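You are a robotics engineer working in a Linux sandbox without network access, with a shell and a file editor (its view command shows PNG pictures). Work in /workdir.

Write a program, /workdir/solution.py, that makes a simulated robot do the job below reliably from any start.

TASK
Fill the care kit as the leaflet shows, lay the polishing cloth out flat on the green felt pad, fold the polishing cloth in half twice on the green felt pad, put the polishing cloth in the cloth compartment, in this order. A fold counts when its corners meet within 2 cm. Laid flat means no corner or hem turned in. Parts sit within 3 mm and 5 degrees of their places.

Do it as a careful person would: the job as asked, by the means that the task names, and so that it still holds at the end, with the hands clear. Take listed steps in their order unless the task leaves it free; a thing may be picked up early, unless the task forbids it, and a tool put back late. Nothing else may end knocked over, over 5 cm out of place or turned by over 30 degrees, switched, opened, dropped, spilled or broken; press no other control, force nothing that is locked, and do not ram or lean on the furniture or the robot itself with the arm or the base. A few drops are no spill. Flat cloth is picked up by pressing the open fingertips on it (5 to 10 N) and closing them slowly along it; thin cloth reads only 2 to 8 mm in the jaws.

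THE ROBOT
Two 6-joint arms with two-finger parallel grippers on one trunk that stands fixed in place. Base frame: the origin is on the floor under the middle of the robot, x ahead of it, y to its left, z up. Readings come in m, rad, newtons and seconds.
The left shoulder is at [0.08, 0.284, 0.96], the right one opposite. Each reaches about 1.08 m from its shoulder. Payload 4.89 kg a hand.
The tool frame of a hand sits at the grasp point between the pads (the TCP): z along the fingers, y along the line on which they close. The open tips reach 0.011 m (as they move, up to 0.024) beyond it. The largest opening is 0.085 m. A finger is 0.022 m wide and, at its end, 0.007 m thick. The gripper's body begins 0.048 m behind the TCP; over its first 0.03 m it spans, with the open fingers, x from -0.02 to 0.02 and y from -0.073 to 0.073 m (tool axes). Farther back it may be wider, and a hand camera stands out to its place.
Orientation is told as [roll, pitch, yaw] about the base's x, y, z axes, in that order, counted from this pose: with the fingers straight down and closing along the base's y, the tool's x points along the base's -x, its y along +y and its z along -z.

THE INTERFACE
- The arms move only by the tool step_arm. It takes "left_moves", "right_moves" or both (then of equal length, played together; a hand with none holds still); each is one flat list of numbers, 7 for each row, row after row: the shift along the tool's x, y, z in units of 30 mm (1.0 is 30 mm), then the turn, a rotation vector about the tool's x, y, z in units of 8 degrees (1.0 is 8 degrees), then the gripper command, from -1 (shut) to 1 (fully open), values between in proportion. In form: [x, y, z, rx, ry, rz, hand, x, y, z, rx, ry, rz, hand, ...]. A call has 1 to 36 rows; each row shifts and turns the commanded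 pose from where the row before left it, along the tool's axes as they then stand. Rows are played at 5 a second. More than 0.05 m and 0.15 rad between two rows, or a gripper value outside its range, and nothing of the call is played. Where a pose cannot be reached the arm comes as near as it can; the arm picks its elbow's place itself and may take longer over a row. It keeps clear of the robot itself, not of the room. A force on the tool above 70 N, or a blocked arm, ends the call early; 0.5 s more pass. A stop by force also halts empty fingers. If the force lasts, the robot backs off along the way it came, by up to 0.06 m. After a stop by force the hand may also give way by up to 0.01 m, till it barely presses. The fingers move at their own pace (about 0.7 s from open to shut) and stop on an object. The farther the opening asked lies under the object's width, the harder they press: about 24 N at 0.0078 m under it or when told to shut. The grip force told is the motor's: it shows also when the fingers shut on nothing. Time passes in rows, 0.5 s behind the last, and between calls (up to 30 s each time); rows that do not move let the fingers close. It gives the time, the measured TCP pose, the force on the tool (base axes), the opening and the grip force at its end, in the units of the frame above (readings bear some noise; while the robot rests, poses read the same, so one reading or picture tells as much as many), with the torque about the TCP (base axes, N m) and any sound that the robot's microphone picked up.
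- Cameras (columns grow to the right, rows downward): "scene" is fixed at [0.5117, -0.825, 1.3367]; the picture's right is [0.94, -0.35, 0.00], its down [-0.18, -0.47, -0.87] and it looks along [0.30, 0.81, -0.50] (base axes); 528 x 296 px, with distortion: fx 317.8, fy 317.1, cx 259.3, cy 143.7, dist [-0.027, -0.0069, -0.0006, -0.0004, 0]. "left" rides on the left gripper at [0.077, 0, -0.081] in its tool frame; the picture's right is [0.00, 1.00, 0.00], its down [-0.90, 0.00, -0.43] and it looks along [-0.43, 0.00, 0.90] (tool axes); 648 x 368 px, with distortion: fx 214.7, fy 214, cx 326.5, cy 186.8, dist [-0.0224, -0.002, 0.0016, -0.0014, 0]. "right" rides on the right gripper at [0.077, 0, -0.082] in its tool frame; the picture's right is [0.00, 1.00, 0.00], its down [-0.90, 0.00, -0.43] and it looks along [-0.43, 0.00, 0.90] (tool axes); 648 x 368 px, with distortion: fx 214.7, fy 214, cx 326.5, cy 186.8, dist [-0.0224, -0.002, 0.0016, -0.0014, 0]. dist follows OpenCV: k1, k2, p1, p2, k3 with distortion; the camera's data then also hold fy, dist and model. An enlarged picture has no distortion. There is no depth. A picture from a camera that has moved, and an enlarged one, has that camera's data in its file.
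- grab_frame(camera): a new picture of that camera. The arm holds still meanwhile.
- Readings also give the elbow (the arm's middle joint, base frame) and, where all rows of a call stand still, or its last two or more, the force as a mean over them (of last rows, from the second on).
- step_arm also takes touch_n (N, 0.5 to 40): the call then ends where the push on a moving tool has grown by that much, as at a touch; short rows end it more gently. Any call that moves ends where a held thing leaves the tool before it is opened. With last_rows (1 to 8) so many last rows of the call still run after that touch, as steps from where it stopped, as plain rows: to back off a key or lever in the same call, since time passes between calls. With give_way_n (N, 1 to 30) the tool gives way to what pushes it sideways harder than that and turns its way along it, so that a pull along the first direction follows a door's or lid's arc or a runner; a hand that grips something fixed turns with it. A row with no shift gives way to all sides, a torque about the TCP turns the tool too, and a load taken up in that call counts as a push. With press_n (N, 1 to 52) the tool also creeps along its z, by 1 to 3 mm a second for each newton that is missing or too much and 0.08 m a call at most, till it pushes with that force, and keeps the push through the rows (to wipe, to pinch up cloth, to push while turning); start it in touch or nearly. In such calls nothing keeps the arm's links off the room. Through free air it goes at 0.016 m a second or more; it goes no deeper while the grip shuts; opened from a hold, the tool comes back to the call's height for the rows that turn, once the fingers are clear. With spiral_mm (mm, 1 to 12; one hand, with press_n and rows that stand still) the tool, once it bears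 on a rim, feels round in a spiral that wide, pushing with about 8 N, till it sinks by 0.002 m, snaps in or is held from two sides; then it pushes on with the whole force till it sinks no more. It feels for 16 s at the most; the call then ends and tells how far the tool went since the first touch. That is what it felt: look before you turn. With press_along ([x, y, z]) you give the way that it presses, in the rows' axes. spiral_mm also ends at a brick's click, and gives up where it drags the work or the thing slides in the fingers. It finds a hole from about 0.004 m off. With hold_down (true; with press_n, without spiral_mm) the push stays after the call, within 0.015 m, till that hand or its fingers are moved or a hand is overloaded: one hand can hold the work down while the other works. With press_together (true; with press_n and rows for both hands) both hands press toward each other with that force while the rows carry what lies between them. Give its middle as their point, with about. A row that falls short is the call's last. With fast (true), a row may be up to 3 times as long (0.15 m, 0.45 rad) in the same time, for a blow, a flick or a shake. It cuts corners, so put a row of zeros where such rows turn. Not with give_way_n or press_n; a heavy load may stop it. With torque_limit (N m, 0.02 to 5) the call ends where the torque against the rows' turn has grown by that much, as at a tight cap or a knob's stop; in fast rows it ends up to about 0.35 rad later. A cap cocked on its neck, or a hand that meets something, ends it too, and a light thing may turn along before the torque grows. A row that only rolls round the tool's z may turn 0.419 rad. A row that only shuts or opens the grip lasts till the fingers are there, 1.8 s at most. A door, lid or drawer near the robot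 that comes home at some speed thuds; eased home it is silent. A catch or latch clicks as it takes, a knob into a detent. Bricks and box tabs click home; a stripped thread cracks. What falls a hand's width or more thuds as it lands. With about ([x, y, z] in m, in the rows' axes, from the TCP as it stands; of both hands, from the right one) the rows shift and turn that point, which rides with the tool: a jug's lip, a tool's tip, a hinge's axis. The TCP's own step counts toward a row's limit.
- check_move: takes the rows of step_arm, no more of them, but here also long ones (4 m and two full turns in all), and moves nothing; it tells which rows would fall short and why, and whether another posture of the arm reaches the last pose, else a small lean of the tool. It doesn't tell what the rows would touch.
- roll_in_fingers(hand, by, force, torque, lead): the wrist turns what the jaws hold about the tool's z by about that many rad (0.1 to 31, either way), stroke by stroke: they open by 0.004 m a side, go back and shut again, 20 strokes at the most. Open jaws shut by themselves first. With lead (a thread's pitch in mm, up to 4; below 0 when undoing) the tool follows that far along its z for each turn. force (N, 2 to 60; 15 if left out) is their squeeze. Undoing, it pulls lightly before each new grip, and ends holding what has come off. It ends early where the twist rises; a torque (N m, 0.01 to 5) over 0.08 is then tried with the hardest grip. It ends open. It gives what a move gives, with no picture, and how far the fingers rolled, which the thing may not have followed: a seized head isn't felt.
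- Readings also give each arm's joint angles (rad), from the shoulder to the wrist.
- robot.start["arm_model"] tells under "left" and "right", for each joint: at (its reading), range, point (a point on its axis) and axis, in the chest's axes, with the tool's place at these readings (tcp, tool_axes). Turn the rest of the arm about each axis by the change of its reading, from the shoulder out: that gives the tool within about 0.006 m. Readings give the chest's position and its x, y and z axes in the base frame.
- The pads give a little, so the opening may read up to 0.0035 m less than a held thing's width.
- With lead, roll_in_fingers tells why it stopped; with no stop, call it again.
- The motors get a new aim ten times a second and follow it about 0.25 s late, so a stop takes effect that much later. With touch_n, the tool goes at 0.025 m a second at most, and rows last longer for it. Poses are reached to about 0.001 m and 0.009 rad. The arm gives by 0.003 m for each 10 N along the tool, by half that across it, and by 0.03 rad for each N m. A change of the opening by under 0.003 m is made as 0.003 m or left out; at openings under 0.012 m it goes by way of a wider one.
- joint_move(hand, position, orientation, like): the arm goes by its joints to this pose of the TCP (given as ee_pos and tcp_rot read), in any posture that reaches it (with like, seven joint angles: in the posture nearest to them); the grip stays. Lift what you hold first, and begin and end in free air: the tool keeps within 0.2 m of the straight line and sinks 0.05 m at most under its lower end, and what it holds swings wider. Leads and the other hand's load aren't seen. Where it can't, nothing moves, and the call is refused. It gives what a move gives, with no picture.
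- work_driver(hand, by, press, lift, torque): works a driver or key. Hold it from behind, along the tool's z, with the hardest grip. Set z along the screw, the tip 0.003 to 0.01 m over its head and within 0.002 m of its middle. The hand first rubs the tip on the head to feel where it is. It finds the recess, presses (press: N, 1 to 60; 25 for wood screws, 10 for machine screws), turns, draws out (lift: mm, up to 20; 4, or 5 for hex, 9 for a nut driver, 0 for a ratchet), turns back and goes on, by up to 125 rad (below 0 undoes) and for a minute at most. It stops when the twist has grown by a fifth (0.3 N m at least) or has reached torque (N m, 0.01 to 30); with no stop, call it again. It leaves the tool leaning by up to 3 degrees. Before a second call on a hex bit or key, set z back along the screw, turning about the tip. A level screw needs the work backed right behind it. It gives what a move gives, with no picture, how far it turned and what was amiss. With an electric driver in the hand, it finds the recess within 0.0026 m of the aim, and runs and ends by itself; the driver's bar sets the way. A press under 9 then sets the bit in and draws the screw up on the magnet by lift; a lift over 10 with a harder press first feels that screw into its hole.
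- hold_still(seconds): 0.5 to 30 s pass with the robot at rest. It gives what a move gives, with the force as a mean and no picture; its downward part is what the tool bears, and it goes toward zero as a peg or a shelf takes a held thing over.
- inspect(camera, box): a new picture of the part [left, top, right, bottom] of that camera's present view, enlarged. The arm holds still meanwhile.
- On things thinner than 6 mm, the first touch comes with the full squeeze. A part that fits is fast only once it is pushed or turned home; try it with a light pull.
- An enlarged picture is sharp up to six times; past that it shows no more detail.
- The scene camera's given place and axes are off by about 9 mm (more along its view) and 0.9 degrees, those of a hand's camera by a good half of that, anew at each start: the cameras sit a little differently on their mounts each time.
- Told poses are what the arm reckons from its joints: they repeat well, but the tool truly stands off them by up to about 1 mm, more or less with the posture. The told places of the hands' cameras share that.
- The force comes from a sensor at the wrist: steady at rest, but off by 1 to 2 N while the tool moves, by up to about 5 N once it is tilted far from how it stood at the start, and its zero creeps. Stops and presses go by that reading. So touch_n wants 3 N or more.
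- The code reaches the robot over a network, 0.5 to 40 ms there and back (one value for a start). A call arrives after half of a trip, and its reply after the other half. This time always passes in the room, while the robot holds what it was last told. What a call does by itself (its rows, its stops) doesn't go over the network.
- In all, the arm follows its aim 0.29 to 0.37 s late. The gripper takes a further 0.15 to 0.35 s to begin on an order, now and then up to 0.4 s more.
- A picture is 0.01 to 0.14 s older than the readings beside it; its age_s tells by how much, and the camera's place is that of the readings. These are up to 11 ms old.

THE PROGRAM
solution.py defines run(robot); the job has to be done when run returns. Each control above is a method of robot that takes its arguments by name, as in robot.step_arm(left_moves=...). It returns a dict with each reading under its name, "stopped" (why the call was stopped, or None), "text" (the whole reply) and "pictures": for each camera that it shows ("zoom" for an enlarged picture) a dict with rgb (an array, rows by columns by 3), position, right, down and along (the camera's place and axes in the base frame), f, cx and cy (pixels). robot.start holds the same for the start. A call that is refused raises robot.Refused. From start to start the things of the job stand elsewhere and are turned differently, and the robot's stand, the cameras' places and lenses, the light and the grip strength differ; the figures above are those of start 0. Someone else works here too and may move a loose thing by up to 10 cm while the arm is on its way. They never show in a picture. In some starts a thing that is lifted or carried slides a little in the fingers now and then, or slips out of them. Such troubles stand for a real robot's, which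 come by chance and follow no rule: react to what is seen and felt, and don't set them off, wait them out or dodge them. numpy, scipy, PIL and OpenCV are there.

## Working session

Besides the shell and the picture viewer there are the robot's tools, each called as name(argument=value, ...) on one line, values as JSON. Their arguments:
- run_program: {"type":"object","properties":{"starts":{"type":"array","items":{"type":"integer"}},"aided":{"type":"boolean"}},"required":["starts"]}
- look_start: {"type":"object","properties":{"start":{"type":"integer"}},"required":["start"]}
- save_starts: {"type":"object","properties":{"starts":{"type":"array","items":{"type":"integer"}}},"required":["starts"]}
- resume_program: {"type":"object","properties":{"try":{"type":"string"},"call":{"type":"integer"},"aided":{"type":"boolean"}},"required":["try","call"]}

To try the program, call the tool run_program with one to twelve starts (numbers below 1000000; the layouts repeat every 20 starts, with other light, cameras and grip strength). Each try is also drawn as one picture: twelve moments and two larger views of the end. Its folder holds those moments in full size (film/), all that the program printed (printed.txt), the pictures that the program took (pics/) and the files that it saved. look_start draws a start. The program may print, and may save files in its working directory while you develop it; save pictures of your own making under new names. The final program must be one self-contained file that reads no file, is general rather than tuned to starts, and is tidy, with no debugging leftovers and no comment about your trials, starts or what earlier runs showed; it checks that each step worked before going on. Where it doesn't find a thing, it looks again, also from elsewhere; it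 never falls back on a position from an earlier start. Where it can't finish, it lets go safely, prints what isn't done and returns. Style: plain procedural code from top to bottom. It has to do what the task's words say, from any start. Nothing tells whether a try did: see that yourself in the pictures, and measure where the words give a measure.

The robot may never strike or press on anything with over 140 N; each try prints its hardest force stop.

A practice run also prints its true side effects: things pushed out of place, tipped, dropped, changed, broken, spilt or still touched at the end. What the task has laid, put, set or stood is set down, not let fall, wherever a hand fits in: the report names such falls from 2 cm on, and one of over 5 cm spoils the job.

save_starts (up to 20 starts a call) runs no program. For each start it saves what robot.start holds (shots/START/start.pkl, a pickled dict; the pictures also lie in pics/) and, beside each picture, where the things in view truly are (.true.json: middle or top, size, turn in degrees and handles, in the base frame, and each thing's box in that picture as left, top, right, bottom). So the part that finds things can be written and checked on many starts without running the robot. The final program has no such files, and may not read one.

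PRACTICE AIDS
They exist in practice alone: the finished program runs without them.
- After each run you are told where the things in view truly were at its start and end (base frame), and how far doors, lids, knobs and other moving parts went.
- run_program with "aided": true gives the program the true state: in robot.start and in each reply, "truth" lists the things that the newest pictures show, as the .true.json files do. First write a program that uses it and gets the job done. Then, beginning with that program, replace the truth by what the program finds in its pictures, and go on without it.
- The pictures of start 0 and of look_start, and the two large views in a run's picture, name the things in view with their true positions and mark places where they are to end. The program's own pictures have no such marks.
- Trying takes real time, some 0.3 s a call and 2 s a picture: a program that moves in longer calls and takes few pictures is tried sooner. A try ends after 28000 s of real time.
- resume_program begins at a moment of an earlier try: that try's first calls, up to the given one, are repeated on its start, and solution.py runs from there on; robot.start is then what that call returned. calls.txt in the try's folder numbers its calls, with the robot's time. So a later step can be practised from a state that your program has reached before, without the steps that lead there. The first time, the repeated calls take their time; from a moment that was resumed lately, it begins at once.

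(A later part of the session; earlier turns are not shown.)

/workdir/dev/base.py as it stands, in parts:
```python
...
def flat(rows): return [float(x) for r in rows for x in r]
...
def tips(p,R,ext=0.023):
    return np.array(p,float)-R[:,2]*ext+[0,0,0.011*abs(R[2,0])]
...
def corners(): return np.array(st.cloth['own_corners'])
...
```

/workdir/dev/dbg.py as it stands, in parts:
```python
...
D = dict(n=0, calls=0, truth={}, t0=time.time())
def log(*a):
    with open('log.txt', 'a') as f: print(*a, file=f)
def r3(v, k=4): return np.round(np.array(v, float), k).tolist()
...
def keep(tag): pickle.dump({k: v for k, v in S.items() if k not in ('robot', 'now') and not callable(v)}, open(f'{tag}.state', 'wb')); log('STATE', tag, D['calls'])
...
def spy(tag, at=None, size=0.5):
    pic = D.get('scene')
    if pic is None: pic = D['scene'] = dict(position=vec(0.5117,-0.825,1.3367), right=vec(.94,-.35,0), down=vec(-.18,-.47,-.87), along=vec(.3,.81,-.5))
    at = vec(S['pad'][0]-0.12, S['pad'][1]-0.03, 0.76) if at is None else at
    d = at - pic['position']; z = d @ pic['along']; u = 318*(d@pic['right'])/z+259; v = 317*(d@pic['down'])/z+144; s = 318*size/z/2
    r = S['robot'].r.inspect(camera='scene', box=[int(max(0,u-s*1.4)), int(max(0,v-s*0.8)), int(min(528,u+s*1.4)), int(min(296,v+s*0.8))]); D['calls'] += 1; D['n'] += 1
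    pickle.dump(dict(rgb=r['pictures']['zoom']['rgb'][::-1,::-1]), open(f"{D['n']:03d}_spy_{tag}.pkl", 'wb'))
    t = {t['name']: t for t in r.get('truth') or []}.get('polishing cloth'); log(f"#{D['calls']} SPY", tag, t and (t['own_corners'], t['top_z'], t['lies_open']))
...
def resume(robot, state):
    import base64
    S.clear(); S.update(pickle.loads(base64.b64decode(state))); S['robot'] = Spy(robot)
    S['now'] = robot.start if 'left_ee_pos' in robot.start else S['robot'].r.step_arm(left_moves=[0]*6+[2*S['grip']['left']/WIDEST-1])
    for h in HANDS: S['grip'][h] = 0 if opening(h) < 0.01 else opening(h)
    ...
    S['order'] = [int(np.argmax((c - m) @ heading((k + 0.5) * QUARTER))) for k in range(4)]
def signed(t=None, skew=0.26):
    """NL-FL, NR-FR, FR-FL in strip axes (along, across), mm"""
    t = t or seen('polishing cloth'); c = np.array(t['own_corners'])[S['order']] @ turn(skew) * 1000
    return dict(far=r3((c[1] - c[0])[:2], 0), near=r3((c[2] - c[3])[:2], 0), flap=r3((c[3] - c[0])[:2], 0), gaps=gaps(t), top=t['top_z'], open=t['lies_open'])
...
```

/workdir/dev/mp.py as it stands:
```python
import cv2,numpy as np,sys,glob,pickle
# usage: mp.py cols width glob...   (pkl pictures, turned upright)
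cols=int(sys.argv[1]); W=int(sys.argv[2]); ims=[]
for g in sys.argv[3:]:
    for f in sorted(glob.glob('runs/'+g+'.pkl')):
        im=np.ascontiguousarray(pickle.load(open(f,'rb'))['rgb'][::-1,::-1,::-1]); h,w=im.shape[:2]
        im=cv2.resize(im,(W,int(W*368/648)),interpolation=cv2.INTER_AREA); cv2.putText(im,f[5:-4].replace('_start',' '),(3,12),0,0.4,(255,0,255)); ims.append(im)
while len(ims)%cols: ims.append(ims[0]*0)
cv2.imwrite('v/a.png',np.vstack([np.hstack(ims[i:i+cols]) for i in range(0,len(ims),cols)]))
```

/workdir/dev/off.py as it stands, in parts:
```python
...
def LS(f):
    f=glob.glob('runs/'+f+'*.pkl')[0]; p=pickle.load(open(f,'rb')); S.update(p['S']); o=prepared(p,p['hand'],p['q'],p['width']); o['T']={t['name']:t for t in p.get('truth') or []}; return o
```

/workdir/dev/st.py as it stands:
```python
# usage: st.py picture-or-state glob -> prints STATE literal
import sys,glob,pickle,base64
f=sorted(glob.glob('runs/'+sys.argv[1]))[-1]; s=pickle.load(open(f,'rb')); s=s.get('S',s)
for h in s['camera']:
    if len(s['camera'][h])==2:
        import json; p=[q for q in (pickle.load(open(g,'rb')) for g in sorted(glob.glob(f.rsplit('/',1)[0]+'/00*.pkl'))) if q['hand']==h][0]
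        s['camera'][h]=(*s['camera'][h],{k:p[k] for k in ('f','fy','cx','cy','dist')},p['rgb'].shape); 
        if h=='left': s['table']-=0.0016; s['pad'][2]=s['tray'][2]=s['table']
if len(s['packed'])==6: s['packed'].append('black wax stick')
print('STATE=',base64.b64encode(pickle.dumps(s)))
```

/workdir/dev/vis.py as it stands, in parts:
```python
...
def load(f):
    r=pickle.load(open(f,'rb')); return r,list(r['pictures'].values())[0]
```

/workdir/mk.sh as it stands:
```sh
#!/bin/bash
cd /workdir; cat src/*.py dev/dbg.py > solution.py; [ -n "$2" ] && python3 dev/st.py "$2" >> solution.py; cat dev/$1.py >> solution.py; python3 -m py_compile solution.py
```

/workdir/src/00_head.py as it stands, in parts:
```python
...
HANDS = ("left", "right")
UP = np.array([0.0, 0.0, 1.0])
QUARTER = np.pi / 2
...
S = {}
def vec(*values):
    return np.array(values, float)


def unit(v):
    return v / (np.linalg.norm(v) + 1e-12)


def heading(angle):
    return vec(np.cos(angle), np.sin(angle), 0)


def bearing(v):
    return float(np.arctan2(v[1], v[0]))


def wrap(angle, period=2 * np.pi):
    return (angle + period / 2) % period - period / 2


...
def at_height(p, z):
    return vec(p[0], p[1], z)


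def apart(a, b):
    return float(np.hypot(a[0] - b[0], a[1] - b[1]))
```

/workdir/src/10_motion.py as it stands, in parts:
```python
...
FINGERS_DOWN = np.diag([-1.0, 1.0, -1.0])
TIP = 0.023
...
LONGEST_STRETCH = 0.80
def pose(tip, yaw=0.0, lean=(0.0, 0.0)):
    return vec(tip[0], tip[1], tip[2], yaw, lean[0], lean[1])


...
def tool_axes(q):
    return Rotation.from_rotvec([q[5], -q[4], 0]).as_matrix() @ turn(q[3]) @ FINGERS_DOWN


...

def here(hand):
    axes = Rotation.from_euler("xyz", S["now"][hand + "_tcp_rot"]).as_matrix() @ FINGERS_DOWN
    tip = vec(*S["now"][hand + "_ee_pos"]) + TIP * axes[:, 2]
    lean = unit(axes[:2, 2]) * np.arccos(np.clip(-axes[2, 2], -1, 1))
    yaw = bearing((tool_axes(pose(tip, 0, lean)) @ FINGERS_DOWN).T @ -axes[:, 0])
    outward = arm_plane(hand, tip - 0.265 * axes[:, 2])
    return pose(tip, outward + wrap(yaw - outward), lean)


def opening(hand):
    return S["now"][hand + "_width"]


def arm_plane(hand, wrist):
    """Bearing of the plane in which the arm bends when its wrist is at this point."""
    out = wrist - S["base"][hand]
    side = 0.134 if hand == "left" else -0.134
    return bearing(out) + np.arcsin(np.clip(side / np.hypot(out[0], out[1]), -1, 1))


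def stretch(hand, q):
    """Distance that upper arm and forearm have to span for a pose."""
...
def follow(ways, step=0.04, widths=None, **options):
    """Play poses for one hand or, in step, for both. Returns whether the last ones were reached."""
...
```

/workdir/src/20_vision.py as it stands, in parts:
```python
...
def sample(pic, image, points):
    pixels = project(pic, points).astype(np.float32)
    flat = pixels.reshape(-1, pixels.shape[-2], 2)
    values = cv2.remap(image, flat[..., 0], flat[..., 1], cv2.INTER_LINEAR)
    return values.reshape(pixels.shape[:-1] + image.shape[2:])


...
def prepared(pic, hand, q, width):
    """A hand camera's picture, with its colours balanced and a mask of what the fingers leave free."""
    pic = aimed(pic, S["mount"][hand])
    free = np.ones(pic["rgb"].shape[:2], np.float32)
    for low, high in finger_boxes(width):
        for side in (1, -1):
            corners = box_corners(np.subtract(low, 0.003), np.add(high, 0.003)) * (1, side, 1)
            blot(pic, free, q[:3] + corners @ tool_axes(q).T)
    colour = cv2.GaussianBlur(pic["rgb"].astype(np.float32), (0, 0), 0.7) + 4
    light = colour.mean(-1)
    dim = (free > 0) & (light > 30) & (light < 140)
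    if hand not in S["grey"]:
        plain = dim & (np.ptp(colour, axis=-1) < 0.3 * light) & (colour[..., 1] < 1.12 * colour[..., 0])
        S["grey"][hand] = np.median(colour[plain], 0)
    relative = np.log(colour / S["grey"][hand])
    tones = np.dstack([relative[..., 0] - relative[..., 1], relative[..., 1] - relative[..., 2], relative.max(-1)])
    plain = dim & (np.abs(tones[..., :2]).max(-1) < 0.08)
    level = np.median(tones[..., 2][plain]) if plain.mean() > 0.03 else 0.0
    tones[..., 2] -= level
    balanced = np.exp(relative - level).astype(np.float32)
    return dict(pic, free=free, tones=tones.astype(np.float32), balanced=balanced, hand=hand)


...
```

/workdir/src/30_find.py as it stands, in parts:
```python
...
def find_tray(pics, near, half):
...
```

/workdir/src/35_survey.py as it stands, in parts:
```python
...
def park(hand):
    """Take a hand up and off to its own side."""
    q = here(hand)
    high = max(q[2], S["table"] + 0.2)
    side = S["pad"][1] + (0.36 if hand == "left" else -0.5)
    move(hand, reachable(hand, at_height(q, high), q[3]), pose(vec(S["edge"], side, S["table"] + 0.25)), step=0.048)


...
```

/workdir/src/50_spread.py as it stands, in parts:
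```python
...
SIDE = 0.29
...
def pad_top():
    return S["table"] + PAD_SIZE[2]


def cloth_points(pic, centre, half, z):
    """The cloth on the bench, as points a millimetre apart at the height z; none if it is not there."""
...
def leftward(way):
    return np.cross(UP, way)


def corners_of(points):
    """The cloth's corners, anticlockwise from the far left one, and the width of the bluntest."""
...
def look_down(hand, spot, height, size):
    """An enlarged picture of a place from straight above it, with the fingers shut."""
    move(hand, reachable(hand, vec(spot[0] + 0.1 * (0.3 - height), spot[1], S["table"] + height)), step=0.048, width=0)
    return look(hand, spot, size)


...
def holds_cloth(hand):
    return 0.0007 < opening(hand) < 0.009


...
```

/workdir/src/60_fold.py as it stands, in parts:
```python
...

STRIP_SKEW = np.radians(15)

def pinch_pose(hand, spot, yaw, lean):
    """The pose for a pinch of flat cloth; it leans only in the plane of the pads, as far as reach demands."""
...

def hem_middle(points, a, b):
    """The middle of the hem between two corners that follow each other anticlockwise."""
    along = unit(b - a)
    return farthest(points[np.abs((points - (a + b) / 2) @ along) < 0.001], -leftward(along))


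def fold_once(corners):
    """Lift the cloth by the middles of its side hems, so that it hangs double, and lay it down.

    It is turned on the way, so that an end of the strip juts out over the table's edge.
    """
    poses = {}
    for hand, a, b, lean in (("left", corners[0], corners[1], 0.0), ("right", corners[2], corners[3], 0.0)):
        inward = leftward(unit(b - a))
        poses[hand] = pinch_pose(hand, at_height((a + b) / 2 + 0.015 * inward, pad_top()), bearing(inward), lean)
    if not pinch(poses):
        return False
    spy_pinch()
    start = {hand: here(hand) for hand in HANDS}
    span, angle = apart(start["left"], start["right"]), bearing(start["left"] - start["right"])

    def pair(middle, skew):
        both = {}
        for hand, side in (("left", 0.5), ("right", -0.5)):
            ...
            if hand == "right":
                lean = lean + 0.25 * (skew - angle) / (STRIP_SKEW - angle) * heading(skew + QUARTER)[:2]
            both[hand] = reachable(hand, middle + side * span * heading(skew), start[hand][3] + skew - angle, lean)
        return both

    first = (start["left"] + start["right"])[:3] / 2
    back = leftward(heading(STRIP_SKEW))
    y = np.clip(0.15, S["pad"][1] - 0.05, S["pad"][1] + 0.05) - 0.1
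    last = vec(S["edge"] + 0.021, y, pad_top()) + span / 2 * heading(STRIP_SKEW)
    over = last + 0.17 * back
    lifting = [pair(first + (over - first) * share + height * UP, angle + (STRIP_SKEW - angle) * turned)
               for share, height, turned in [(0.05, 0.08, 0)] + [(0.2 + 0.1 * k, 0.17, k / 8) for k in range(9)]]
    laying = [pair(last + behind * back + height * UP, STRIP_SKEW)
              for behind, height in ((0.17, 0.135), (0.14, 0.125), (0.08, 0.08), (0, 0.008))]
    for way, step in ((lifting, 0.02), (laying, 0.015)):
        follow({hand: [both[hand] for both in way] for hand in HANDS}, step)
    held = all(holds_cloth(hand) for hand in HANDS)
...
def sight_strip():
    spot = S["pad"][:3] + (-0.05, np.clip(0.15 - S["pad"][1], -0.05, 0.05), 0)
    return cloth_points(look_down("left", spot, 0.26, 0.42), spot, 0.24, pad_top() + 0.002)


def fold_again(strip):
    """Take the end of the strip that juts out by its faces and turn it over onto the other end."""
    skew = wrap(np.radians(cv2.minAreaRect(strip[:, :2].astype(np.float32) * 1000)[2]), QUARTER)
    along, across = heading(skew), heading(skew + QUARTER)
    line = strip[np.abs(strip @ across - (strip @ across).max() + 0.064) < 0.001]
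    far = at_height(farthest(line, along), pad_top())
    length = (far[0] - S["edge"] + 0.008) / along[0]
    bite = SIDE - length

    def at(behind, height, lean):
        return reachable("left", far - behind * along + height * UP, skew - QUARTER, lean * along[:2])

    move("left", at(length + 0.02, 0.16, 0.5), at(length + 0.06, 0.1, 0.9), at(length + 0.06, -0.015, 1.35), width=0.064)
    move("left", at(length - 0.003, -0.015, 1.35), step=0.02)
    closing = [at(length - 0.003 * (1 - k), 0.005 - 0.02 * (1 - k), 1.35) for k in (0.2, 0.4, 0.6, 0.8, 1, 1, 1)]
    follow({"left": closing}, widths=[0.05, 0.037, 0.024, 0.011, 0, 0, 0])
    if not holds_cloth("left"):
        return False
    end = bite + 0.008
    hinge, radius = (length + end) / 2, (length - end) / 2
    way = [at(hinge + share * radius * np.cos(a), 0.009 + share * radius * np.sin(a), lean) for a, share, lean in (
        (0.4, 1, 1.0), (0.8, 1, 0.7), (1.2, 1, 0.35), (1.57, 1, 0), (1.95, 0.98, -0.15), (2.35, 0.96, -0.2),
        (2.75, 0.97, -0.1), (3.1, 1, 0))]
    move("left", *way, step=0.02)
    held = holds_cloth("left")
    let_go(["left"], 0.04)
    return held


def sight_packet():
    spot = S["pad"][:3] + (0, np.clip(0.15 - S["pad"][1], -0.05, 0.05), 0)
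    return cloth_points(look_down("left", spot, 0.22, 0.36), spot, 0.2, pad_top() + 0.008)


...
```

```bash
cd /workdir && for s in 3 2; do grep '^lay' runs/041_start$s/printed.txt | sed -E 's/ hand would fall short: row [0-9, ]+\(row [0-9]+: / /; s/\(1 is at the shoulder\)//; s/every row is in reach/ok/' | cut -c1-75 | paste - - ; done; python3 - <<'EOF'
import pickle
s=pickle.load(open('shots/3/start.pkl','rb'))
for h in ('left','right'): print(h, s['arm_model'][h]['range'], s['arm_model'][h]['at'])
EOF
```

```text
lay y0.0 sk0.17 0 0.25 ok	lay y0.0 sk0.17 0 0.45 ok
lay y0.0 sk0.17 0.25 0.25 ok	lay y0.0 sk0.17 0.4 0 ok
lay y0.0 sk0.09 0 0.25 ok	lay y0.0 sk0.09 0 0.45 ok
lay y0.0 sk0.09 0.25 0.25 ok	lay y0.0 sk0.09 0.4 0 ok
lay y0.0 sk0 0 0.25 ok	lay y0.0 sk0 0 0.45 ok
lay y0.0 sk0 0.25 0.25 ok	lay y0.0 sk0 0.4 0 ok
lay y0.06 sk0.17 0 0.25 ok	lay y0.06 sk0.17 0 0.45 ok
lay y0.06 sk0.17 0.25 0.25 ok	lay y0.06 sk0.17 0.4 0 ok
lay y0.06 sk0.09 0 0.25 ok	lay y0.06 sk0.09 0 0.45 ok
lay y0.06 sk0.09 0.25 0.25 ok	lay y0.06 sk0.09 0.4 0 ok
lay y0.06 sk0 0 0.25 ok	lay y0.06 sk0 0 0.45 ok
lay y0.06 sk0 0.25 0.25 ok	lay y0.06 sk0 0.4 0 ok
lay y0.2 sk0.17 0 0.25 ok	lay y0.2 sk0.17 0 0.45 ok
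lay y0.2 sk0.17 0.25 0.25 ok	lay y0.2 sk0.17 0.4 0 ok
lay y0.2 sk0.09 0 0.25 ok	lay y0.2 sk0.09 0 0.45 ok
lay y0.2 sk0.09 0.25 0.25 ok	lay y0.2 sk0.09 0.4 0 left joint 6 at its end ; short by 0.011 m and 0.035 
lay y0.2 sk0 0 0.25 ok	lay y0.2 sk0 0 0.45 ok
lay y0.2 sk0 0.25 0.25 left joint 6 at its end ; short by 0.012 m and 0.035	lay y0.2 sk0 0.4 0 left joint 6 at its end ; short by 0.032 m and 0.087 rad
lay y0.0 sk0.17 0 0.25 ok	lay y0.0 sk0.17 0 0.45 ok
lay y0.0 sk0.17 0.25 0.25 ok	lay y0.0 sk0.17 0.4 0 ok
lay y0.0 sk0.09 0 0.25 ok	lay y0.0 sk0.09 0 0.45 ok
lay y0.0 sk0.09 0.25 0.25 ok	lay y0.0 sk0.09 0.4 0 ok
lay y0.0 sk0 0 0.25 ok	lay y0.0 sk0 0 0.45 ok
lay y0.0 sk0 0.25 0.25 ok	lay y0.0 sk0 0.4 0 ok
lay y0.06 sk0.17 0 0.25 ok	lay y0.06 sk0.17 0 0.45 ok
lay y0.06 sk0.17 0.25 0.25 ok	lay y0.06 sk0.17 0.4 0 ok
lay y0.06 sk0.09 0 0.25 ok	lay y0.06 sk0.09 0 0.45 ok
lay y0.06 sk0.09 0.25 0.25 ok	lay y0.06 sk0.09 0.4 0 ok
lay y0.06 sk0 0 0.25 ok	lay y0.06 sk0 0 0.45 ok
lay y0.06 sk0 0.25 0.25 ok	lay y0.06 sk0 0.4 0 ok
lay y0.2 sk0.17 0 0.25 ok	lay y0.2 sk0.17 0 0.45 ok
lay y0.2 sk0.17 0.25 0.25 ok	lay y0.2 sk0.17 0.4 0 ok
lay y0.2 sk0.09 0 0.25 ok	lay y0.2 sk0.09 0 0.45 ok
lay y0.2 sk0.09 0.25 0.25 ok	lay y0.2 sk0.09 0.4 0 left joint 6 at its end ; short by 0.011 m and 0.035 
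lay y0.2 sk0 0 0.25 ok	lay y0.2 sk0 0 0.45 ok
lay y0.2 sk0 0.25 0.25 left joint 6 at its end ; short by 0.018 m and 0.052	lay y0.2 sk0 0.4 0 left joint 6 at its end ; short by 0.033 m and 0.087 rad
left [[-2.96706, 2.96706], [-1.65806, 1.95477], [0.0, 0.0], [0.03491, 2.86234], [-1.15192, 4.76475], [-2.96706, 2.96706], [-3.05433, 3.05433]] [-0.02059, 0.2913, 0.0, 1.60937, 1.89997, 1.57097, -0.02112]
right [[-2.96706, 2.96706], [-1.65806, 1.95477], [0.0, 0.0], [0.03491, 2.86234], [-1.15192, 4.76475], [-2.96706, 2.96706], [-3.05433, 3.05433]] [-0.05742, 0.24749, 0.0, 1.43553, 1.68215, 1.56992, -0.05707]
```

```bash
cd /workdir && python3 - <<'EOF'
s=open('src/60_fold.py').read()
s=s.replace("STRIP_SKEW = np.radians(15)","STRIP_SKEW = 0.07\nTOE_IN = {\"left\": 0.2, \"right\": -0.35}")
s=s.replace('last = vec(S["edge"] + 0.021, y, pad_top())','last = vec(S["edge"] - 0.012, y, pad_top())')
a=s.index('def hem_middle'); b=s.index('def fold_once')
s=s[:a]+s[b:]
a=s.index('def fold_again'); b=s.index('def sight_packet')
s=s[:a]+'''def hem_pose(hand, tip, along, pitch):
    """A hand's pose on a hem that runs across a direction. It is pitched forward as far as reach demands."""
    while True:
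        tilt = Rotation.from_rotvec(-pitch * leftward(along)) * Rotation.from_rotvec(-TOE_IN[hand] * along)
        q = pose_of(tip, tilt.as_matrix() @ tool_axes(pose(tip, bearing(along) - np.sign(TOE_IN[hand]) * QUARTER)))
        if stretch(hand, q) < LONGEST_STRETCH or pitch > 0.7:
            return q
        pitch += 0.02


def follow_hem(way, along, step, widths=None):
    """Move both hands; each entry of the way holds their fingertips' places and their pitch."""
    return follow({hand: [hem_pose(hand, tips[k], along, pitch) for tips, pitch in way]
                   for k, hand in enumerate(HANDS)}, step, widths)


def fold_again(strip):
    """Take the end of the strip that juts out by its faces and turn it over onto the other end."""
    far_left, near_left, near_right, far_right = at_height(corners_of(strip)[0].T, pad_top()).T if 0 else corners_of(strip)[0] * (1, 1, 0) + pad_top() * UP
    along = unit(far_left + far_right - near_left - near_right)
    across = leftward(along)
    near = np.array([near_left - 0.022 * across, near_right + 0.026 * across])
    near -= np.outer(near[:, 0] - S["edge"] + (0.008, 0.010), along) / along[0]
    hem = unit(far_left - far_right)
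    far = far_left - np.outer((0.022, 0.022 + apart(*near)), hem)
    bite = SIDE - np.linalg.norm(far - near, axis=1)
    pitch, width = 1.15, 0.064

    def jaws(gap, behind=0.0):
        return near + (gap / 2 * np.cos(pitch) - behind) * along + (0.011 - gap / 2 * np.sin(pitch)) * UP, pitch

    aside = np.outer((1, -1), across)
    follow_hem([(near + 0.1 * aside + 0.18 * UP, 0.4), (near + 0.02 * aside - 0.04 * along + 0.08 * UP, 0.9),
                jaws(width, 0.05), jaws(width, 0.025), jaws(width)], along, 0.035, [width] * 5)
    gaps = [*np.linspace(width, 0, 11), 0, 0]
    follow_hem([jaws(gap) for gap in gaps], along, 0.02, gaps)
    log('   bite', r3(bite), [opening(h) for h in HANDS]); spy('grasp')
    if not all(holds_cloth(hand) for hand in HANDS):
        return False
    end = far - np.outer(bite + 0.016, along)
    middle, half = (near + end) / 2, (end - near) / 2
    radius = np.linalg.norm(half[0])
    follow_hem([(middle - share * np.cos(a) * half + (0.013 + share * radius * np.sin(a)) * UP, lean) for a, share, lean in (
        (0.4, 1, 0.9), (0.8, 1, 0.6), (1.2, 0.98, 0.3), (1.57, 0.97, 0), (1.95, 0.96, -0.15), (2.35, 0.96, -0.2),
        (2.75, 0.97, -0.1), (np.pi, 1, 0))], along, 0.02)
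    held = all(holds_cloth(hand) for hand in HANDS)
    spy('end')
    end += 0.013 * UP
    follow_hem([(end + 0.012 * along, 0), (end + 0.03 * along + 0.002 * UP, 0), (end + 0.03 * along + 0.03 * UP, 0)], along, 0.005, [0.03] * 3)
    follow_hem([(end + 0.04 * aside + 0.12 * UP, 0)], along, 0.04)
    return held


'''+s[b:]
s=s.replace("at_height(corners_of(strip)[0].T, pad_top()).T if 0 else ","")
open('src/60_fold.py','w').write(s)
s=open('src/10_motion.py').read()
a=s.index('def here(hand)'); b=s.index('def opening')
s=s[:a]+'''def pose_of(tip, axes):
    lean = unit(axes[:2, 2]) * np.arccos(np.clip(-axes[2, 2], -1, 1))
    return pose(tip, bearing((tool_axes(pose(tip, 0, lean)) @ FINGERS_DOWN).T @ -axes[:, 0]), lean)


def here(hand):
    axes = Rotation.from_euler("xyz", S["now"][hand + "_tcp_rot"]).as_matrix() @ FINGERS_DOWN
    q = pose_of(vec(*S["now"][hand + "_ee_pos"]) + TIP * axes[:, 2], axes)
    outward = arm_plane(hand, q[:3] - 0.265 * axes[:, 2])
    q[3] = outward + wrap(q[3] - outward)
    return q


'''+s[b:]
open('src/10_motion.py','w').write(s)
s=open('dev/dbg.py').read().replace('skew=0.26','skew=0.07'); open('dev/dbg.py','w').write(s)
EOF
cat > dev/r_f.py <<'EOF'
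def run(robot):
    resume(robot, STATE)
    c = corners_of(cloth_points(look_down("left", S["pad"][:3], 0.3, 0.5), S["pad"][:3], 0.26, pad_top() + 0.001))[0]
    print('fold1', fold_once(c)); park('right')
    s = sight_strip(); keep('strip'); print(signed())
    print('fold2', fold_again(s)); park('right')
    p = sight_packet(); keep('packet'); print(signed())
    print(S['now']['t'], round(time.time() - D['t0']))
EOF
grep STATE runs/040_start*/log.txt; ./mk.sh r_f '040_start3/flat.state'; cat > /tmp/t.py <<'EOF'
exec(open('/workdir/dev/off.py').read())
p=LS('040_start1/003'); print(S['grey'],S['table'],S['pad'])
for pt in ((0.912,-0.06,0.746),(0.87,-0.12,0.746),(0.95,-0.05,0.746),(0.814,-0.1,0.774),(0.9,-0.003,0.774),(0.7,-0.2,0.74)):
    print(pt, sample(p,p['rgb'],np.array([[pt]]))[0,0], sample(p,p['tones'],np.array([[pt]]))[0,0])
EOF
python3 /tmp/t.py
```

```text
runs/040_start11/log.txt:STATE survey 17
runs/040_start11/log.txt:STATE flat 52
runs/040_start11/log.txt:STATE strip 65
runs/040_start11/log.txt:STATE packet 73
runs/040_start14/log.txt:STATE survey 17
runs/040_start14/log.txt:STATE flat 35
runs/040_start14/log.txt:STATE strip 48
runs/040_start14/log.txt:STATE packet 56
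runs/040_start3/log.txt:STATE survey 17
runs/040_start3/log.txt:STATE flat 43
runs/040_start3/log.txt:STATE strip 56
runs/040_start3/log.txt:STATE packet 64
{'left': array([72.7836, 76.7106, 82.5965], dtype=float32), 'right': array([111.5472, 107.5835, 109.0148], dtype=float32)} 0.7380001839997545 [ 0.8432  0.2083  0.738  -0.0153]
(0.912, -0.06, 0.746) [255 254 254] [-0.0353  0.0146  0.8541]
(0.87, -0.12, 0.746) [255 255 255] [-0.0377  0.0132  0.8563]
(0.95, -0.05, 0.746) [254 254 254] [-0.0366  0.0145  0.8544]
(0.814, -0.1, 0.774) [255 255 247] [-0.0362  0.0556  0.8552]
(0.9, -0.003, 0.774) [255 255 249] [-0.0353  0.0476  0.84  ]
(0.7, -0.2, 0.74) [124 120 124] [-0.0056 -0.012   0.1346]
```

resume_program(try="040_start3", call=43, aided=true)

```text
start 3: the program ran to its end; ended at 156 s after 25 calls; force stops 0; side effects: none; picture: runs/042_start3/film.png
truly, at the start (base frame, m): cork block middle [0.653, -0.134, 0.755], turned -90.0 degrees; wax tin middle [0.653, -0.056, 0.756], turned 169.0 degrees; wax brush middle [0.694, -0.377, 0.77], turned 8.0 degrees; oil bottle middle [0.668, -0.221, 0.786], turned -110.0 degrees; yellow wax stick middle [0.636, -0.363, 0.771], turned -131.0 degrees; red wax stick middle [0.735, -0.537, 0.771], turned -172.0 degrees; black wax stick middle [0.673, -0.459, 0.771], turned -133.0 degrees; polishing cloth middle [0.787, 0.511, 0.757], its own corners [[0.694, 0.546, 0.741], [0.695, 0.467, 0.749], [0.872, 0.515, 0.741], [0.86, 0.607, 0.743]], 28% lying open; green felt pad top [0.795, 0.165, 0.743], turned -90.0 degrees; cloth compartment top [0.862, -0.15, 0.746], turned -90.0 degrees; care kit tray middle [0.862, -0.22, 0.757], turned -90.0 degrees
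truly, at the end (base frame, m): cork block middle [0.653, -0.134, 0.755], turned -90.0 degrees; wax tin middle [0.653, -0.056, 0.756], turned 169.0 degrees; wax brush middle [0.694, -0.377, 0.77], turned 8.0 degrees; oil bottle middle [0.668, -0.221, 0.786], turned -110.0 degrees; yellow wax stick middle [0.636, -0.363, 0.771], turned -131.0 degrees; red wax stick middle [0.735, -0.537, 0.771], turned -172.0 degrees; black wax stick middle [0.673, -0.459, 0.771], turned -133.0 degrees; polishing cloth middle [0.779, 0.24, 0.757], its own corners [[0.867, 0.22, 0.744], [0.792, 0.27, 0.783], [0.791, 0.29, 0.763], [0.865, 0.254, 0.744]], 18% lying open; green felt pad top [0.795, 0.165, 0.743], turned -90.0 degrees; cloth compartment top [0.862, -0.15, 0.746], turned -90.0 degrees; care kit tray middle [0.862, -0.22, 0.757], turned -90.0 degrees
   pinch left near 131 far 133 w 0.0022
   pinch right near 130 far 129 w 0.0022
fold1 True
{'far': [-1.0, 25.0], 'near': [6.0, 16.0], 'flap': [-279.0, 5.0], 'gaps': [17, 25, 272, 274, 279, 280], 'top': 0.802, 'open': 0.26}
fold2 True
{'far': [0.0, 34.0], 'near': [0.0, 20.0], 'flap': [-71.0, 55.0], 'gaps': [28, 34, 84, 84, 98, 105], 'top': 0.786, 'open': 0.18}
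156.0 637
```

```bash
cd /workdir && python3 - <<'EOF'
s=open('src/20_vision.py').read()
s=s.replace('''    tones[..., 2] -= level
''','''    tones[..., 2] -= level
    burnt_out = colour[..., :2] > 250
    tones[..., :2] = np.where(burnt_out, np.maximum(tones[..., :2], (0.08, 0.14)), tones[..., :2])
''')
open('src/20_vision.py','w').write(s)
EOF
cat > /tmp/t.py <<'EOF'
exec(open('/workdir/dev/off.py').read())
for n in (2,3,4):
    p=LS(f'040_start1/00{n}'); print(find_tray([p], S["pad"][:3] + (0.05, -0.4, 0), 0.25))
EOF
python3 /tmp/t.py; d=$(ls -d runs/* | tail -1); echo $d; cut -c1-190 $d/log.txt; ls $d
```

```text
[ 0.911  -0.1725  0.738  -0.0062]
[ 0.9116 -0.1712  0.738  -0.0028]
[ 0.9107 -0.1721  0.738  -0.0022]
runs/042_start3
#1 t=99.2 look_down l q=[0.7948, 0.1641, 1.0386, 0.0, 0.002, 0.0] F=[-0.2, -0.1, -0.2] w=0.0  
#2 PIC 001_look_down left
   cloth ([[0.94, 0.297, 0.744], [0.928, 0.015, 0.756], [0.652, 0.027, 0.744], [0.65, 0.32, 0.744]], 0.756, 0.93) [277, 283, 291, 293, 395, 413]
   corners [[0.938, 0.296], [0.652, 0.319], [0.655, 0.028], [0.933, 0.013]] blunt 0.013 area 0.961
#3 t=103.2 fold_once/pinch l q=[0.7924, 0.2924, 0.7522, -1.647, -0.0071, -0.0015] F=[-0.9, 0.3, -0.4] w=0.04  
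#3 t=103.2 fold_once/pinch r q=[0.795, 0.0365, 0.7522, 1.518, 0.0039, -0.0022] F=[0.0, 0.1, 1.1] w=0.04  
#4 t=104.6 fold_once/pinch l q=[0.7931, 0.2933, 0.7435, -1.658, 0.0052, 0.0016] F=[-0.7, 0.2, 1.4] w=0.04 stopped in row 5 (left hand): the force on the tool changed by as much as was asked;
#5 t=106.2 fold_once/pinch r q=[0.7945, 0.0356, 0.7435, 1.517, 0.002, -0.0001] F=[-0.1, -0.2, 1.4] w=0.04 stopped in row 5 (right hand): the force on the tool changed by as much as was asked
#6 t=109.9 fold_once/pinch l q=[0.7934, 0.2933, 0.7447, -1.656, 0.0076, 0.0064] F=[-2.7, -0.4, 7.4] w=0.0022  
#6 t=109.9 fold_once/pinch r q=[0.7948, 0.0363, 0.7446, 1.518, 0.0042, 0.0028] F=[0.3, 1.1, 6.7] w=0.0022  
#7 PIC 002_spy_pinch left
#8 PIC 003_spy_pinch right
#9 t=115.9 fold_once l q=[0.827, 0.2421, 0.9083, -3.114, 0.0073, -0.0108] F=[-0.4, 0.0, -0.6] w=0.0022  ['left hand out of reach, approached as far as the arm can: row 26 (row 26: joint 6 at
#9 t=115.9 fold_once r q=[0.5696, 0.2196, 0.908, 0.0123, -0.0171, 0.2438] F=[0.8, 0.0, -0.2] w=0.0022  ['left hand out of reach, approached as far as the arm can: row 26 (row 26: joint 6 at 
#10 t=116.9 fold_once l q=[0.8261, 0.2388, 0.898, -3.121, 0.0072, -0.0099] F=[-0.1, -0.1, 0.1] w=0.0022  ['left hand out of reach, approached as far as the arm can: row 2 (row 2: joint 6 at 
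#10 t=116.9 fold_once r q=[0.5691, 0.2196, 0.8876, 0.0143, -0.0176, 0.2438] F=[0.4, 0.5, 0.3] w=0.0022  ['left hand out of reach, approached as far as the arm can: row 2 (row 2: joint 6 at i
#11 t=118.4 let_go/set_grip l q=[0.8262, 0.2388, 0.898, -3.121, 0.0072, -0.0099] F=[-0.2, -0.1, 0.0] w=0.0299  
#11 t=118.4 let_go/set_grip r q=[0.5691, 0.2197, 0.8877, 0.0053, -0.0154, 0.2439] F=[0.1, 0.3, 0.4] w=0.0299  
#12 t=119.8 fold_once/let_go l q=[0.8263, 0.2389, 0.9922, -3.12, 0.0042, -0.0069] F=[-0.1, 0.0, -1.0] w=0.0299  
#12 t=119.8 fold_once/let_go r q=[0.569, 0.2153, 0.9818, 0.0053, -0.0154, 0.2439] F=[0.5, 0.3, -0.4] w=0.0299  
#13 t=123.3 park r q=[0.5936, -0.3335, 0.9899, 0.005, 0.002, 0.005] F=[-0.3, 0.1, 0.4] w=0.0299  
#14 t=128.5 sight_strip/look_down l q=[0.7487, 0.1494, 0.9988, 0.001, 0.001, 0.0] F=[-0.3, -0.1, 0.0] w=0.0  
#15 PIC 004_look_down left
   cloth ([[0.852, 0.241, 0.745], [0.573, 0.226, 0.728], [0.578, 0.242, 0.733], [0.849, 0.266, 0.744]], 0.802, 0.26) [17, 25, 272, 274, 279, 280]
STATE strip 15
   corners [[0.818, 0.311], [0.596, 0.269], [0.596, 0.181], [0.834, 0.196]] blunt 0.045 area 0.237
#16 t=134.4 fold_again/follow_hem l q=[0.5492, 0.2432, 0.7327, -1.5824, 1.1305, -0.1183] F=[-0.4, 0.1, 0.8] w=0.0648  ['left hand out of reach, approached as far as the arm can: row 25 (row 
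#16 t=134.4 fold_again/follow_hem r q=[0.5469, 0.2003, 0.7209, 1.9241, 1.0246, 0.5697] F=[-0.4, -1.5, -1.2] w=0.0641  ['left hand out of reach, approached as far as the arm can: row 25 (row 
#17 t=138.0 fold_again/follow_hem l q=[0.5845, 0.2466, 0.7514, -1.5803, 1.1496, -0.1169] F=[0.9, 18.8, -3.0] w=0.0025  
#17 t=138.0 fold_again/follow_hem r q=[0.5833, 0.2055, 0.7537, 1.9278, 1.0332, 0.5785] F=[2.2, -16.9, 2.1] w=0.0029  
   bite [0.05, 0.0425] [0.0025, 0.0029]
#18 SPY grasp ([[0.849, 0.242, 0.744], [0.567, 0.226, 0.759], [0.573, 0.242, 0.757], [0.847, 0.265, 0.744]], 0.794, 0.27)
#19 t=142.7 fold_again/follow_hem l q=[0.7577, 0.2823, 0.7583, -1.4285, 0.0355, -0.2131] F=[9.0, -4.7, -3.9] w=0.0025  
#19 t=142.7 fold_again/follow_hem r q=[0.7646, 0.2422, 0.7572, 1.7059, 0.0012, 0.3737] F=[-9.2, 4.5, 5.6] w=0.0029  
#20 SPY end ([[0.853, 0.23, 0.748], [0.759, 0.265, 0.773], [0.757, 0.281, 0.77], [0.848, 0.261, 0.744]], 0.783, 0.17)
#21 t=146.2 fold_again/follow_hem l q=[0.7811, 0.2848, 0.7815, -1.4655, 0.0255, -0.1944] F=[-5.3, 7.8, -3.7] w=0.0302  
#21 t=146.2 fold_again/follow_hem r q=[0.8028, 0.2425, 0.7846, 1.716, 0.1479, 0.3697] F=[5.5, -8.2, 2.9] w=0.0299  
#22 t=148.3 fold_again/follow_hem l q=[0.7514, 0.3185, 0.8766, -1.4388, 0.0153, -0.1826] F=[0.0, -0.4, -0.7] w=0.0302  
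#22 t=148.3 fold_again/follow_hem r q=[0.7697, 0.2068, 0.8717, 1.699, -0.0059, 0.325] F=[0.2, 0.3, 0.0] w=0.0299  
#23 t=153.0 park r q=[0.5928, -0.3336, 0.9906, 0.002, 0.0, 0.0] F=[-0.3, -0.3, 0.4] w=0.0299  
#24 t=156.0 sight_packet/look_down l q=[0.8026, 0.1505, 0.9589, 0.002, 0.0, -0.002] F=[-0.5, 0.3, -0.2] w=0.0  
#25 PIC 007_look_down left
   cloth ([[0.867, 0.22, 0.744], [0.792, 0.27, 0.783], [0.791, 0.29, 0.763], [0.865, 0.254, 0.744]], 0.786, 0.18) [28, 34, 84, 84, 98, 105]
STATE packet 25
001_look_down.pkl
002_spy_pinch.pkl
003_spy_pinch.pkl
004_look_down.pkl
005_spy_grasp.pkl
006_spy_end.pkl
007_look_down.pkl
calls.txt
film
film.png
log.txt
packet.state
pics
printed.txt
solution.py
strip.state
```

```bash
cd /workdir && cat > /tmp/t.py <<'EOF'
exec(open('/workdir/dev/off.py').read())
S.update(pickle.load(open('runs/040_start3/flat.state','rb'))); print(S['base'])
def bend(hand,q):
    along = tool_axes(q)[:, 2]
    wrist = q[:3] - 0.265 * along
    ahead=heading(arm_plane(hand, wrist)); across = leftward(ahead)
    u=unit(np.cross(along, across))
    span = wrist - 0.1 * u - S["base"][hand]
    D=np.hypot(span@ahead,span[2])
    fore=np.arctan2(span@ahead,span[2])+np.arccos(np.clip((0.392**2+D*D-0.425**2)/(2*0.392*D),-1,1))
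    j6=wrap(bearing(vec(-tool_axes(q)[:,0]@u, -tool_axes(q)[:,0]@np.cross(u,along)*1,0)))
    return round(fore+np.arctan2(u[2],u@ahead),2), round(j6,2)
print(bend('left',pose((0.6145,0.3667,1.0773-0.023))), bend('left',np.array([0.5492, 0.2432, 0.7327, -1.5824, 1.1305, -0.1183])),bend('left',np.array([0.5285, 0.1215, 0.7295, -1.3036, 1.2993, 0.3514])), bend('left',np.array([0.827, 0.2421, 0.9083, -3.114, 0.0073, -0.0108])))
a=heading(0.07)
for toe in (0,0.1,0.2):
    TOE_IN['left']=toe+1e-3
    for y in (0.16,0.2,0.22):
        print(toe,y,[bend('left',hem_pose('left',vec(0.55,y,0.725),a,p)) for p in (0.9,1.0,1.15,1.3)])
for y in (-0.02,0.05,0.1): print([bend('right',hem_pose('right',vec(0.55,y,0.725),a,p)) for p in (0.9,1.0,1.15,1.3)])
EOF
python3 /tmp/t.py
```

```text
{'left': array([0.0601, 0.4199, 0.9601]), 'right': array([ 0.0601, -0.4201,  0.9601])}
(np.float64(1.73), -0.15) (np.float64(4.77), -1.49) (np.float64(4.42), -1.25) (np.float64(1.82), -3.06)
0 0.16 [(np.float64(4.09), -1.25), (np.float64(4.25), -1.28), (np.float64(4.47), -1.33), (np.float64(4.66), -1.4)]
0 0.2 [(np.float64(4.2), -1.32), (np.float64(4.36), -1.34), (np.float64(4.58), -1.39), (np.float64(4.76), -1.44)]
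0 0.22 [(np.float64(4.25), -1.36), (np.float64(4.41), -1.38), (np.float64(4.63), -1.41), (np.float64(4.82), -1.46)]
0.1 0.16 [(np.float64(4.19), -1.3), (np.float64(4.35), -1.33), (np.float64(4.56), -1.37), (np.float64(4.74), -1.44)]
0.1 0.2 [(np.float64(4.28), -1.38), (np.float64(4.45), -1.39), (np.float64(4.66), -1.43), (np.float64(4.84), -1.47)]
0.1 0.22 [(np.float64(4.33), -1.42), (np.float64(4.49), -1.43), (np.float64(4.71), -1.46), (np.float64(4.89), -1.49)]
0.2 0.16 [(np.float64(4.27), -1.35), (np.float64(4.43), -1.37), (np.float64(4.64), -1.41), (np.float64(4.81), -1.46)]
0.2 0.2 [(np.float64(4.35), -1.43), (np.float64(4.52), -1.44), (np.float64(4.73), -1.47), (np.float64(4.9), -1.5)]
0.2 0.22 [(np.float64(4.39), -1.47), (np.float64(4.56), -1.48), (np.float64(4.77), -1.5), (np.float64(4.95), -1.52)]
[(np.float64(4.13), 1.34), (np.float64(4.27), 1.36), (np.float64(4.46), 1.41), (np.float64(4.63), 1.46)]
[(np.float64(3.99), 1.25), (np.float64(4.12), 1.29), (np.float64(4.31), 1.35), (np.float64(4.47), 1.42)]
[(np.float64(3.89), 1.2), (np.float64(4.01), 1.24), (np.float64(4.19), 1.31), (np.float64(4.36), 1.4)]
```

```bash
cd /workdir && python3 - <<'EOF'
s=open('src/60_fold.py').read()
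s=s.replace('TOE_IN = {"left": 0.2, "right": -0.35}','TOE_IN = {"left": 0.1, "right": -0.4}').replace("pitch, width = 1.15, 0.064","pitch, width = 1.1, 0.064")
s=s.replace('''    for hand, a, b, lean in (("left", corners[0], corners[1], 0.0), ("right", corners[2], corners[3], 0.0)):
        inward = leftward(unit(b - a))
        poses[hand] = pinch_pose(hand, at_height((a + b) / 2 + 0.015 * inward, pad_top()), bearing(inward), lean)
''','''    for hand, a, b in (("left", corners[0], corners[1]), ("right", corners[2], corners[3])):
        inward = leftward(unit(b - a))
        poses[hand] = pinch_pose(hand, at_height((a + b) / 2 + 0.015 * inward, pad_top()), bearing(inward) % np.pi, 0.0)
''')
open('src/60_fold.py','w').write(s)
EOF
./mk.sh r_f '040_start3/flat.state'
```

```text
(no output)
```

resume_program(try="040_start3", call=43, aided=true)

```text
start 3: the program ran to its end; ended at 155 s after 25 calls; force stops 0; side effects: none; picture: runs/043_start3/film.png
truly, at the start (base frame, m): cork block middle [0.653, -0.134, 0.755], turned -90.0 degrees; wax tin middle [0.653, -0.056, 0.756], turned 169.0 degrees; wax brush middle [0.694, -0.377, 0.77], turned 8.0 degrees; oil bottle middle [0.668, -0.221, 0.786], turned -110.0 degrees; yellow wax stick middle [0.636, -0.363, 0.771], turned -131.0 degrees; red wax stick middle [0.735, -0.537, 0.771], turned -172.0 degrees; black wax stick middle [0.673, -0.459, 0.771], turned -133.0 degrees; polishing cloth middle [0.787, 0.511, 0.757], its own corners [[0.694, 0.546, 0.741], [0.695, 0.467, 0.749], [0.872, 0.515, 0.741], [0.86, 0.607, 0.743]], 28% lying open; green felt pad top [0.795, 0.165, 0.743], turned -90.0 degrees; cloth compartment top [0.862, -0.15, 0.746], turned -90.0 degrees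; care kit tray middle [0.862, -0.22, 0.757], turned -90.0 degrees
truly, at the end (base frame, m): cork block middle [0.653, -0.134, 0.755], turned -90.0 degrees; wax tin middle [0.653, -0.056, 0.756], turned 169.0 degrees; wax brush middle [0.694, -0.377, 0.77], turned 8.0 degrees; oil bottle middle [0.668, -0.221, 0.786], turned -110.0 degrees; yellow wax stick middle [0.636, -0.363, 0.771], turned -131.0 degrees; red wax stick middle [0.735, -0.537, 0.771], turned -172.0 degrees; black wax stick middle [0.673, -0.459, 0.771], turned -133.0 degrees; polishing cloth middle [0.791, 0.128, 0.746], its own corners [[0.846, 0.2, 0.744], [0.847, 0.189, 0.762], [0.863, 0.195, 0.744], [0.852, 0.203, 0.744]], 26% lying open; green felt pad top [0.795, 0.165, 0.743], turned -90.0 degrees; cloth compartment top [0.862, -0.15, 0.746], turned -90.0 degrees; care kit tray middle [0.862, -0.22, 0.757], turned -90.0 degrees
   pinch left near 131 far 134 w 0.0022
   pinch right near 129 far 130 w 0.0022
fold1 True
{'far': [6.0, 3.0], 'near': [-9.0, 7.0], 'flap': [-278.0, -2.0], 'gaps': [7, 18, 279, 285, 287, 293], 'top': 0.757, 'open': 0.49}
fold2 True
{'far': [6.0, 3.0], 'near': [16.0, 5.0], 'flap': [0.0, -11.0], 'gaps': [7, 14, 18, 21, 23, 25], 'top': 0.763, 'open': 0.26}
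154.8 241
```

```bash
cd /workdir; d=$(ls -d runs/* | tail -1); echo $d; cut -c1-170 $d/log.txt | tail -n +13; python3 dev/mp.py 3 620 "${d#runs/}/00[2-9]*"
```

```text
runs/043_start3
#9 t=116.0 fold_once l q=[0.8245, 0.2385, 0.9083, -0.014, 0.0018, -0.012] F=[-0.3, 0.1, -0.4] w=0.0022  
#9 t=116.0 fold_once r q=[0.5695, 0.2203, 0.9076, 0.0075, -0.0139, 0.2409] F=[0.2, -0.1, -0.3] w=0.0014  
#10 t=120.8 fold_once l q=[0.8369, 0.0673, 0.7501, -0.012, 0.0089, -0.0091] F=[-0.2, 0.4, -0.2] w=0.0022  
#10 t=120.8 fold_once r q=[0.581, 0.0491, 0.75, 0.0075, -0.0139, 0.2409] F=[0.2, 0.9, 0.3] w=0.0014  
#11 t=122.4 let_go/set_grip l q=[0.8369, 0.0674, 0.75, -0.012, 0.0089, -0.0091] F=[0.0, 0.5, -0.6] w=0.0299  
#11 t=122.4 let_go/set_grip r q=[0.5809, 0.0493, 0.75, 0.0075, -0.0139, 0.2409] F=[0.1, 0.7, 0.3] w=0.0295  
#12 t=123.9 fold_once/let_go l q=[0.837, 0.0673, 0.8442, -0.014, 0.0089, -0.0091] F=[0.2, -0.3, -0.9] w=0.0299  
#12 t=123.9 fold_once/let_go r q=[0.5808, 0.0455, 0.8442, 0.0077, -0.013, 0.2429] F=[0.5, 0.4, -0.7] w=0.0295  
#13 t=126.7 park r q=[0.5922, -0.3345, 0.9893, 0.0, 0.002, 0.0] F=[0.1, 0.2, 0.0] w=0.0295  
#14 t=128.3 sight_strip/look_down l q=[0.7484, 0.1507, 0.9983, 0.004, 0.002, -0.005] F=[-0.2, -0.7, -0.3] w=0.0  
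#15 PIC 004_look_down left
   cloth ([[0.852, 0.197, 0.744], [0.575, 0.176, 0.715], [0.566, 0.182, 0.73], [0.858, 0.2, 0.744]], 0.757, 0.49) [7, 18, 279, 285, 287, 293]
STATE strip 15
   corners [[0.855, 0.201], [0.596, 0.186], [0.596, 0.037], [0.866, 0.057]] blunt 0.015 area 0.467
#16 t=134.5 fold_again/follow_hem l q=[0.5986, 0.1654, 0.7249, -1.5707, 1.0994, -0.0468] F=[0.0, -0.7, 0.1] w=0.0644  
#16 t=134.5 fold_again/follow_hem r q=[0.5963, 0.0625, 0.7246, 1.8851, 0.9914, 0.5555] F=[-0.9, -0.6, -0.9] w=0.0637  
#17 t=137.7 fold_again/follow_hem l q=[0.5844, 0.1626, 0.753, -1.5639, 1.1003, -0.0529] F=[0.4, -0.8, 0.2] w=0.0025  
#17 t=137.7 fold_again/follow_hem r q=[0.5825, 0.0619, 0.753, 1.8879, 0.9946, 0.5576] F=[-0.1, -0.4, -1.0] w=0.0022  
   bite [0.0179, 0.0082] [0.0025, 0.0022]
#18 SPY grasp ([[0.846, 0.2, 0.744], [0.58, 0.173, 0.755], [0.56, 0.18, 0.765], [0.852, 0.203, 0.744]], 0.765, 0.5)
#19 t=143.2 fold_again/follow_hem l q=[0.8241, 0.1758, 0.7595, -1.5084, 0.0174, -0.1021] F=[1.2, -1.9, 7.1] w=0.0025  
#19 t=143.2 fold_again/follow_hem r q=[0.8402, 0.0759, 0.7592, 1.6336, -0.0234, 0.4023] F=[-1.3, 0.3, 7.8] w=0.0022  
#20 SPY end ([[0.846, 0.2, 0.744], [0.823, 0.186, 0.765], [0.823, 0.195, 0.784], [0.852, 0.203, 0.744]], 0.784, 0.25)
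#21 t=146.5 fold_again/follow_hem l q=[0.8509, 0.1795, 0.7796, -1.5085, -0.0027, -0.1014] F=[-0.7, 0.5, -0.8] w=0.0302  
#21 t=146.5 fold_again/follow_hem r q=[0.8698, 0.0788, 0.7809, 1.6358, -0.0061, 0.3995] F=[0.7, 0.9, -0.6] w=0.0299  
#22 t=147.7 fold_again/follow_hem l q=[0.8201, 0.2163, 0.8751, -1.4991, 0.0039, -0.096] F=[-0.2, -1.0, -0.9] w=0.0302  
#22 t=147.7 fold_again/follow_hem r q=[0.8424, 0.0365, 0.8745, 1.6406, -0.0259, 0.3972] F=[0.8, 0.9, -0.2] w=0.0299  
#23 t=151.7 park r q=[0.5924, -0.3353, 0.9891, 0.002, -0.003, 0.003] F=[-0.1, 0.4, 0.5] w=0.0299  
#24 t=154.8 sight_packet/look_down l q=[0.8023, 0.1507, 0.9588, 0.003, 0.002, -0.006] F=[-0.8, 0.1, -1.2] w=0.0  
#25 PIC 007_look_down left
   cloth ([[0.846, 0.2, 0.744], [0.847, 0.189, 0.762], [0.863, 0.195, 0.744], [0.852, 0.203, 0.744]], 0.763, 0.26) [7, 14, 18, 21, 23, 25]
STATE packet 25
```

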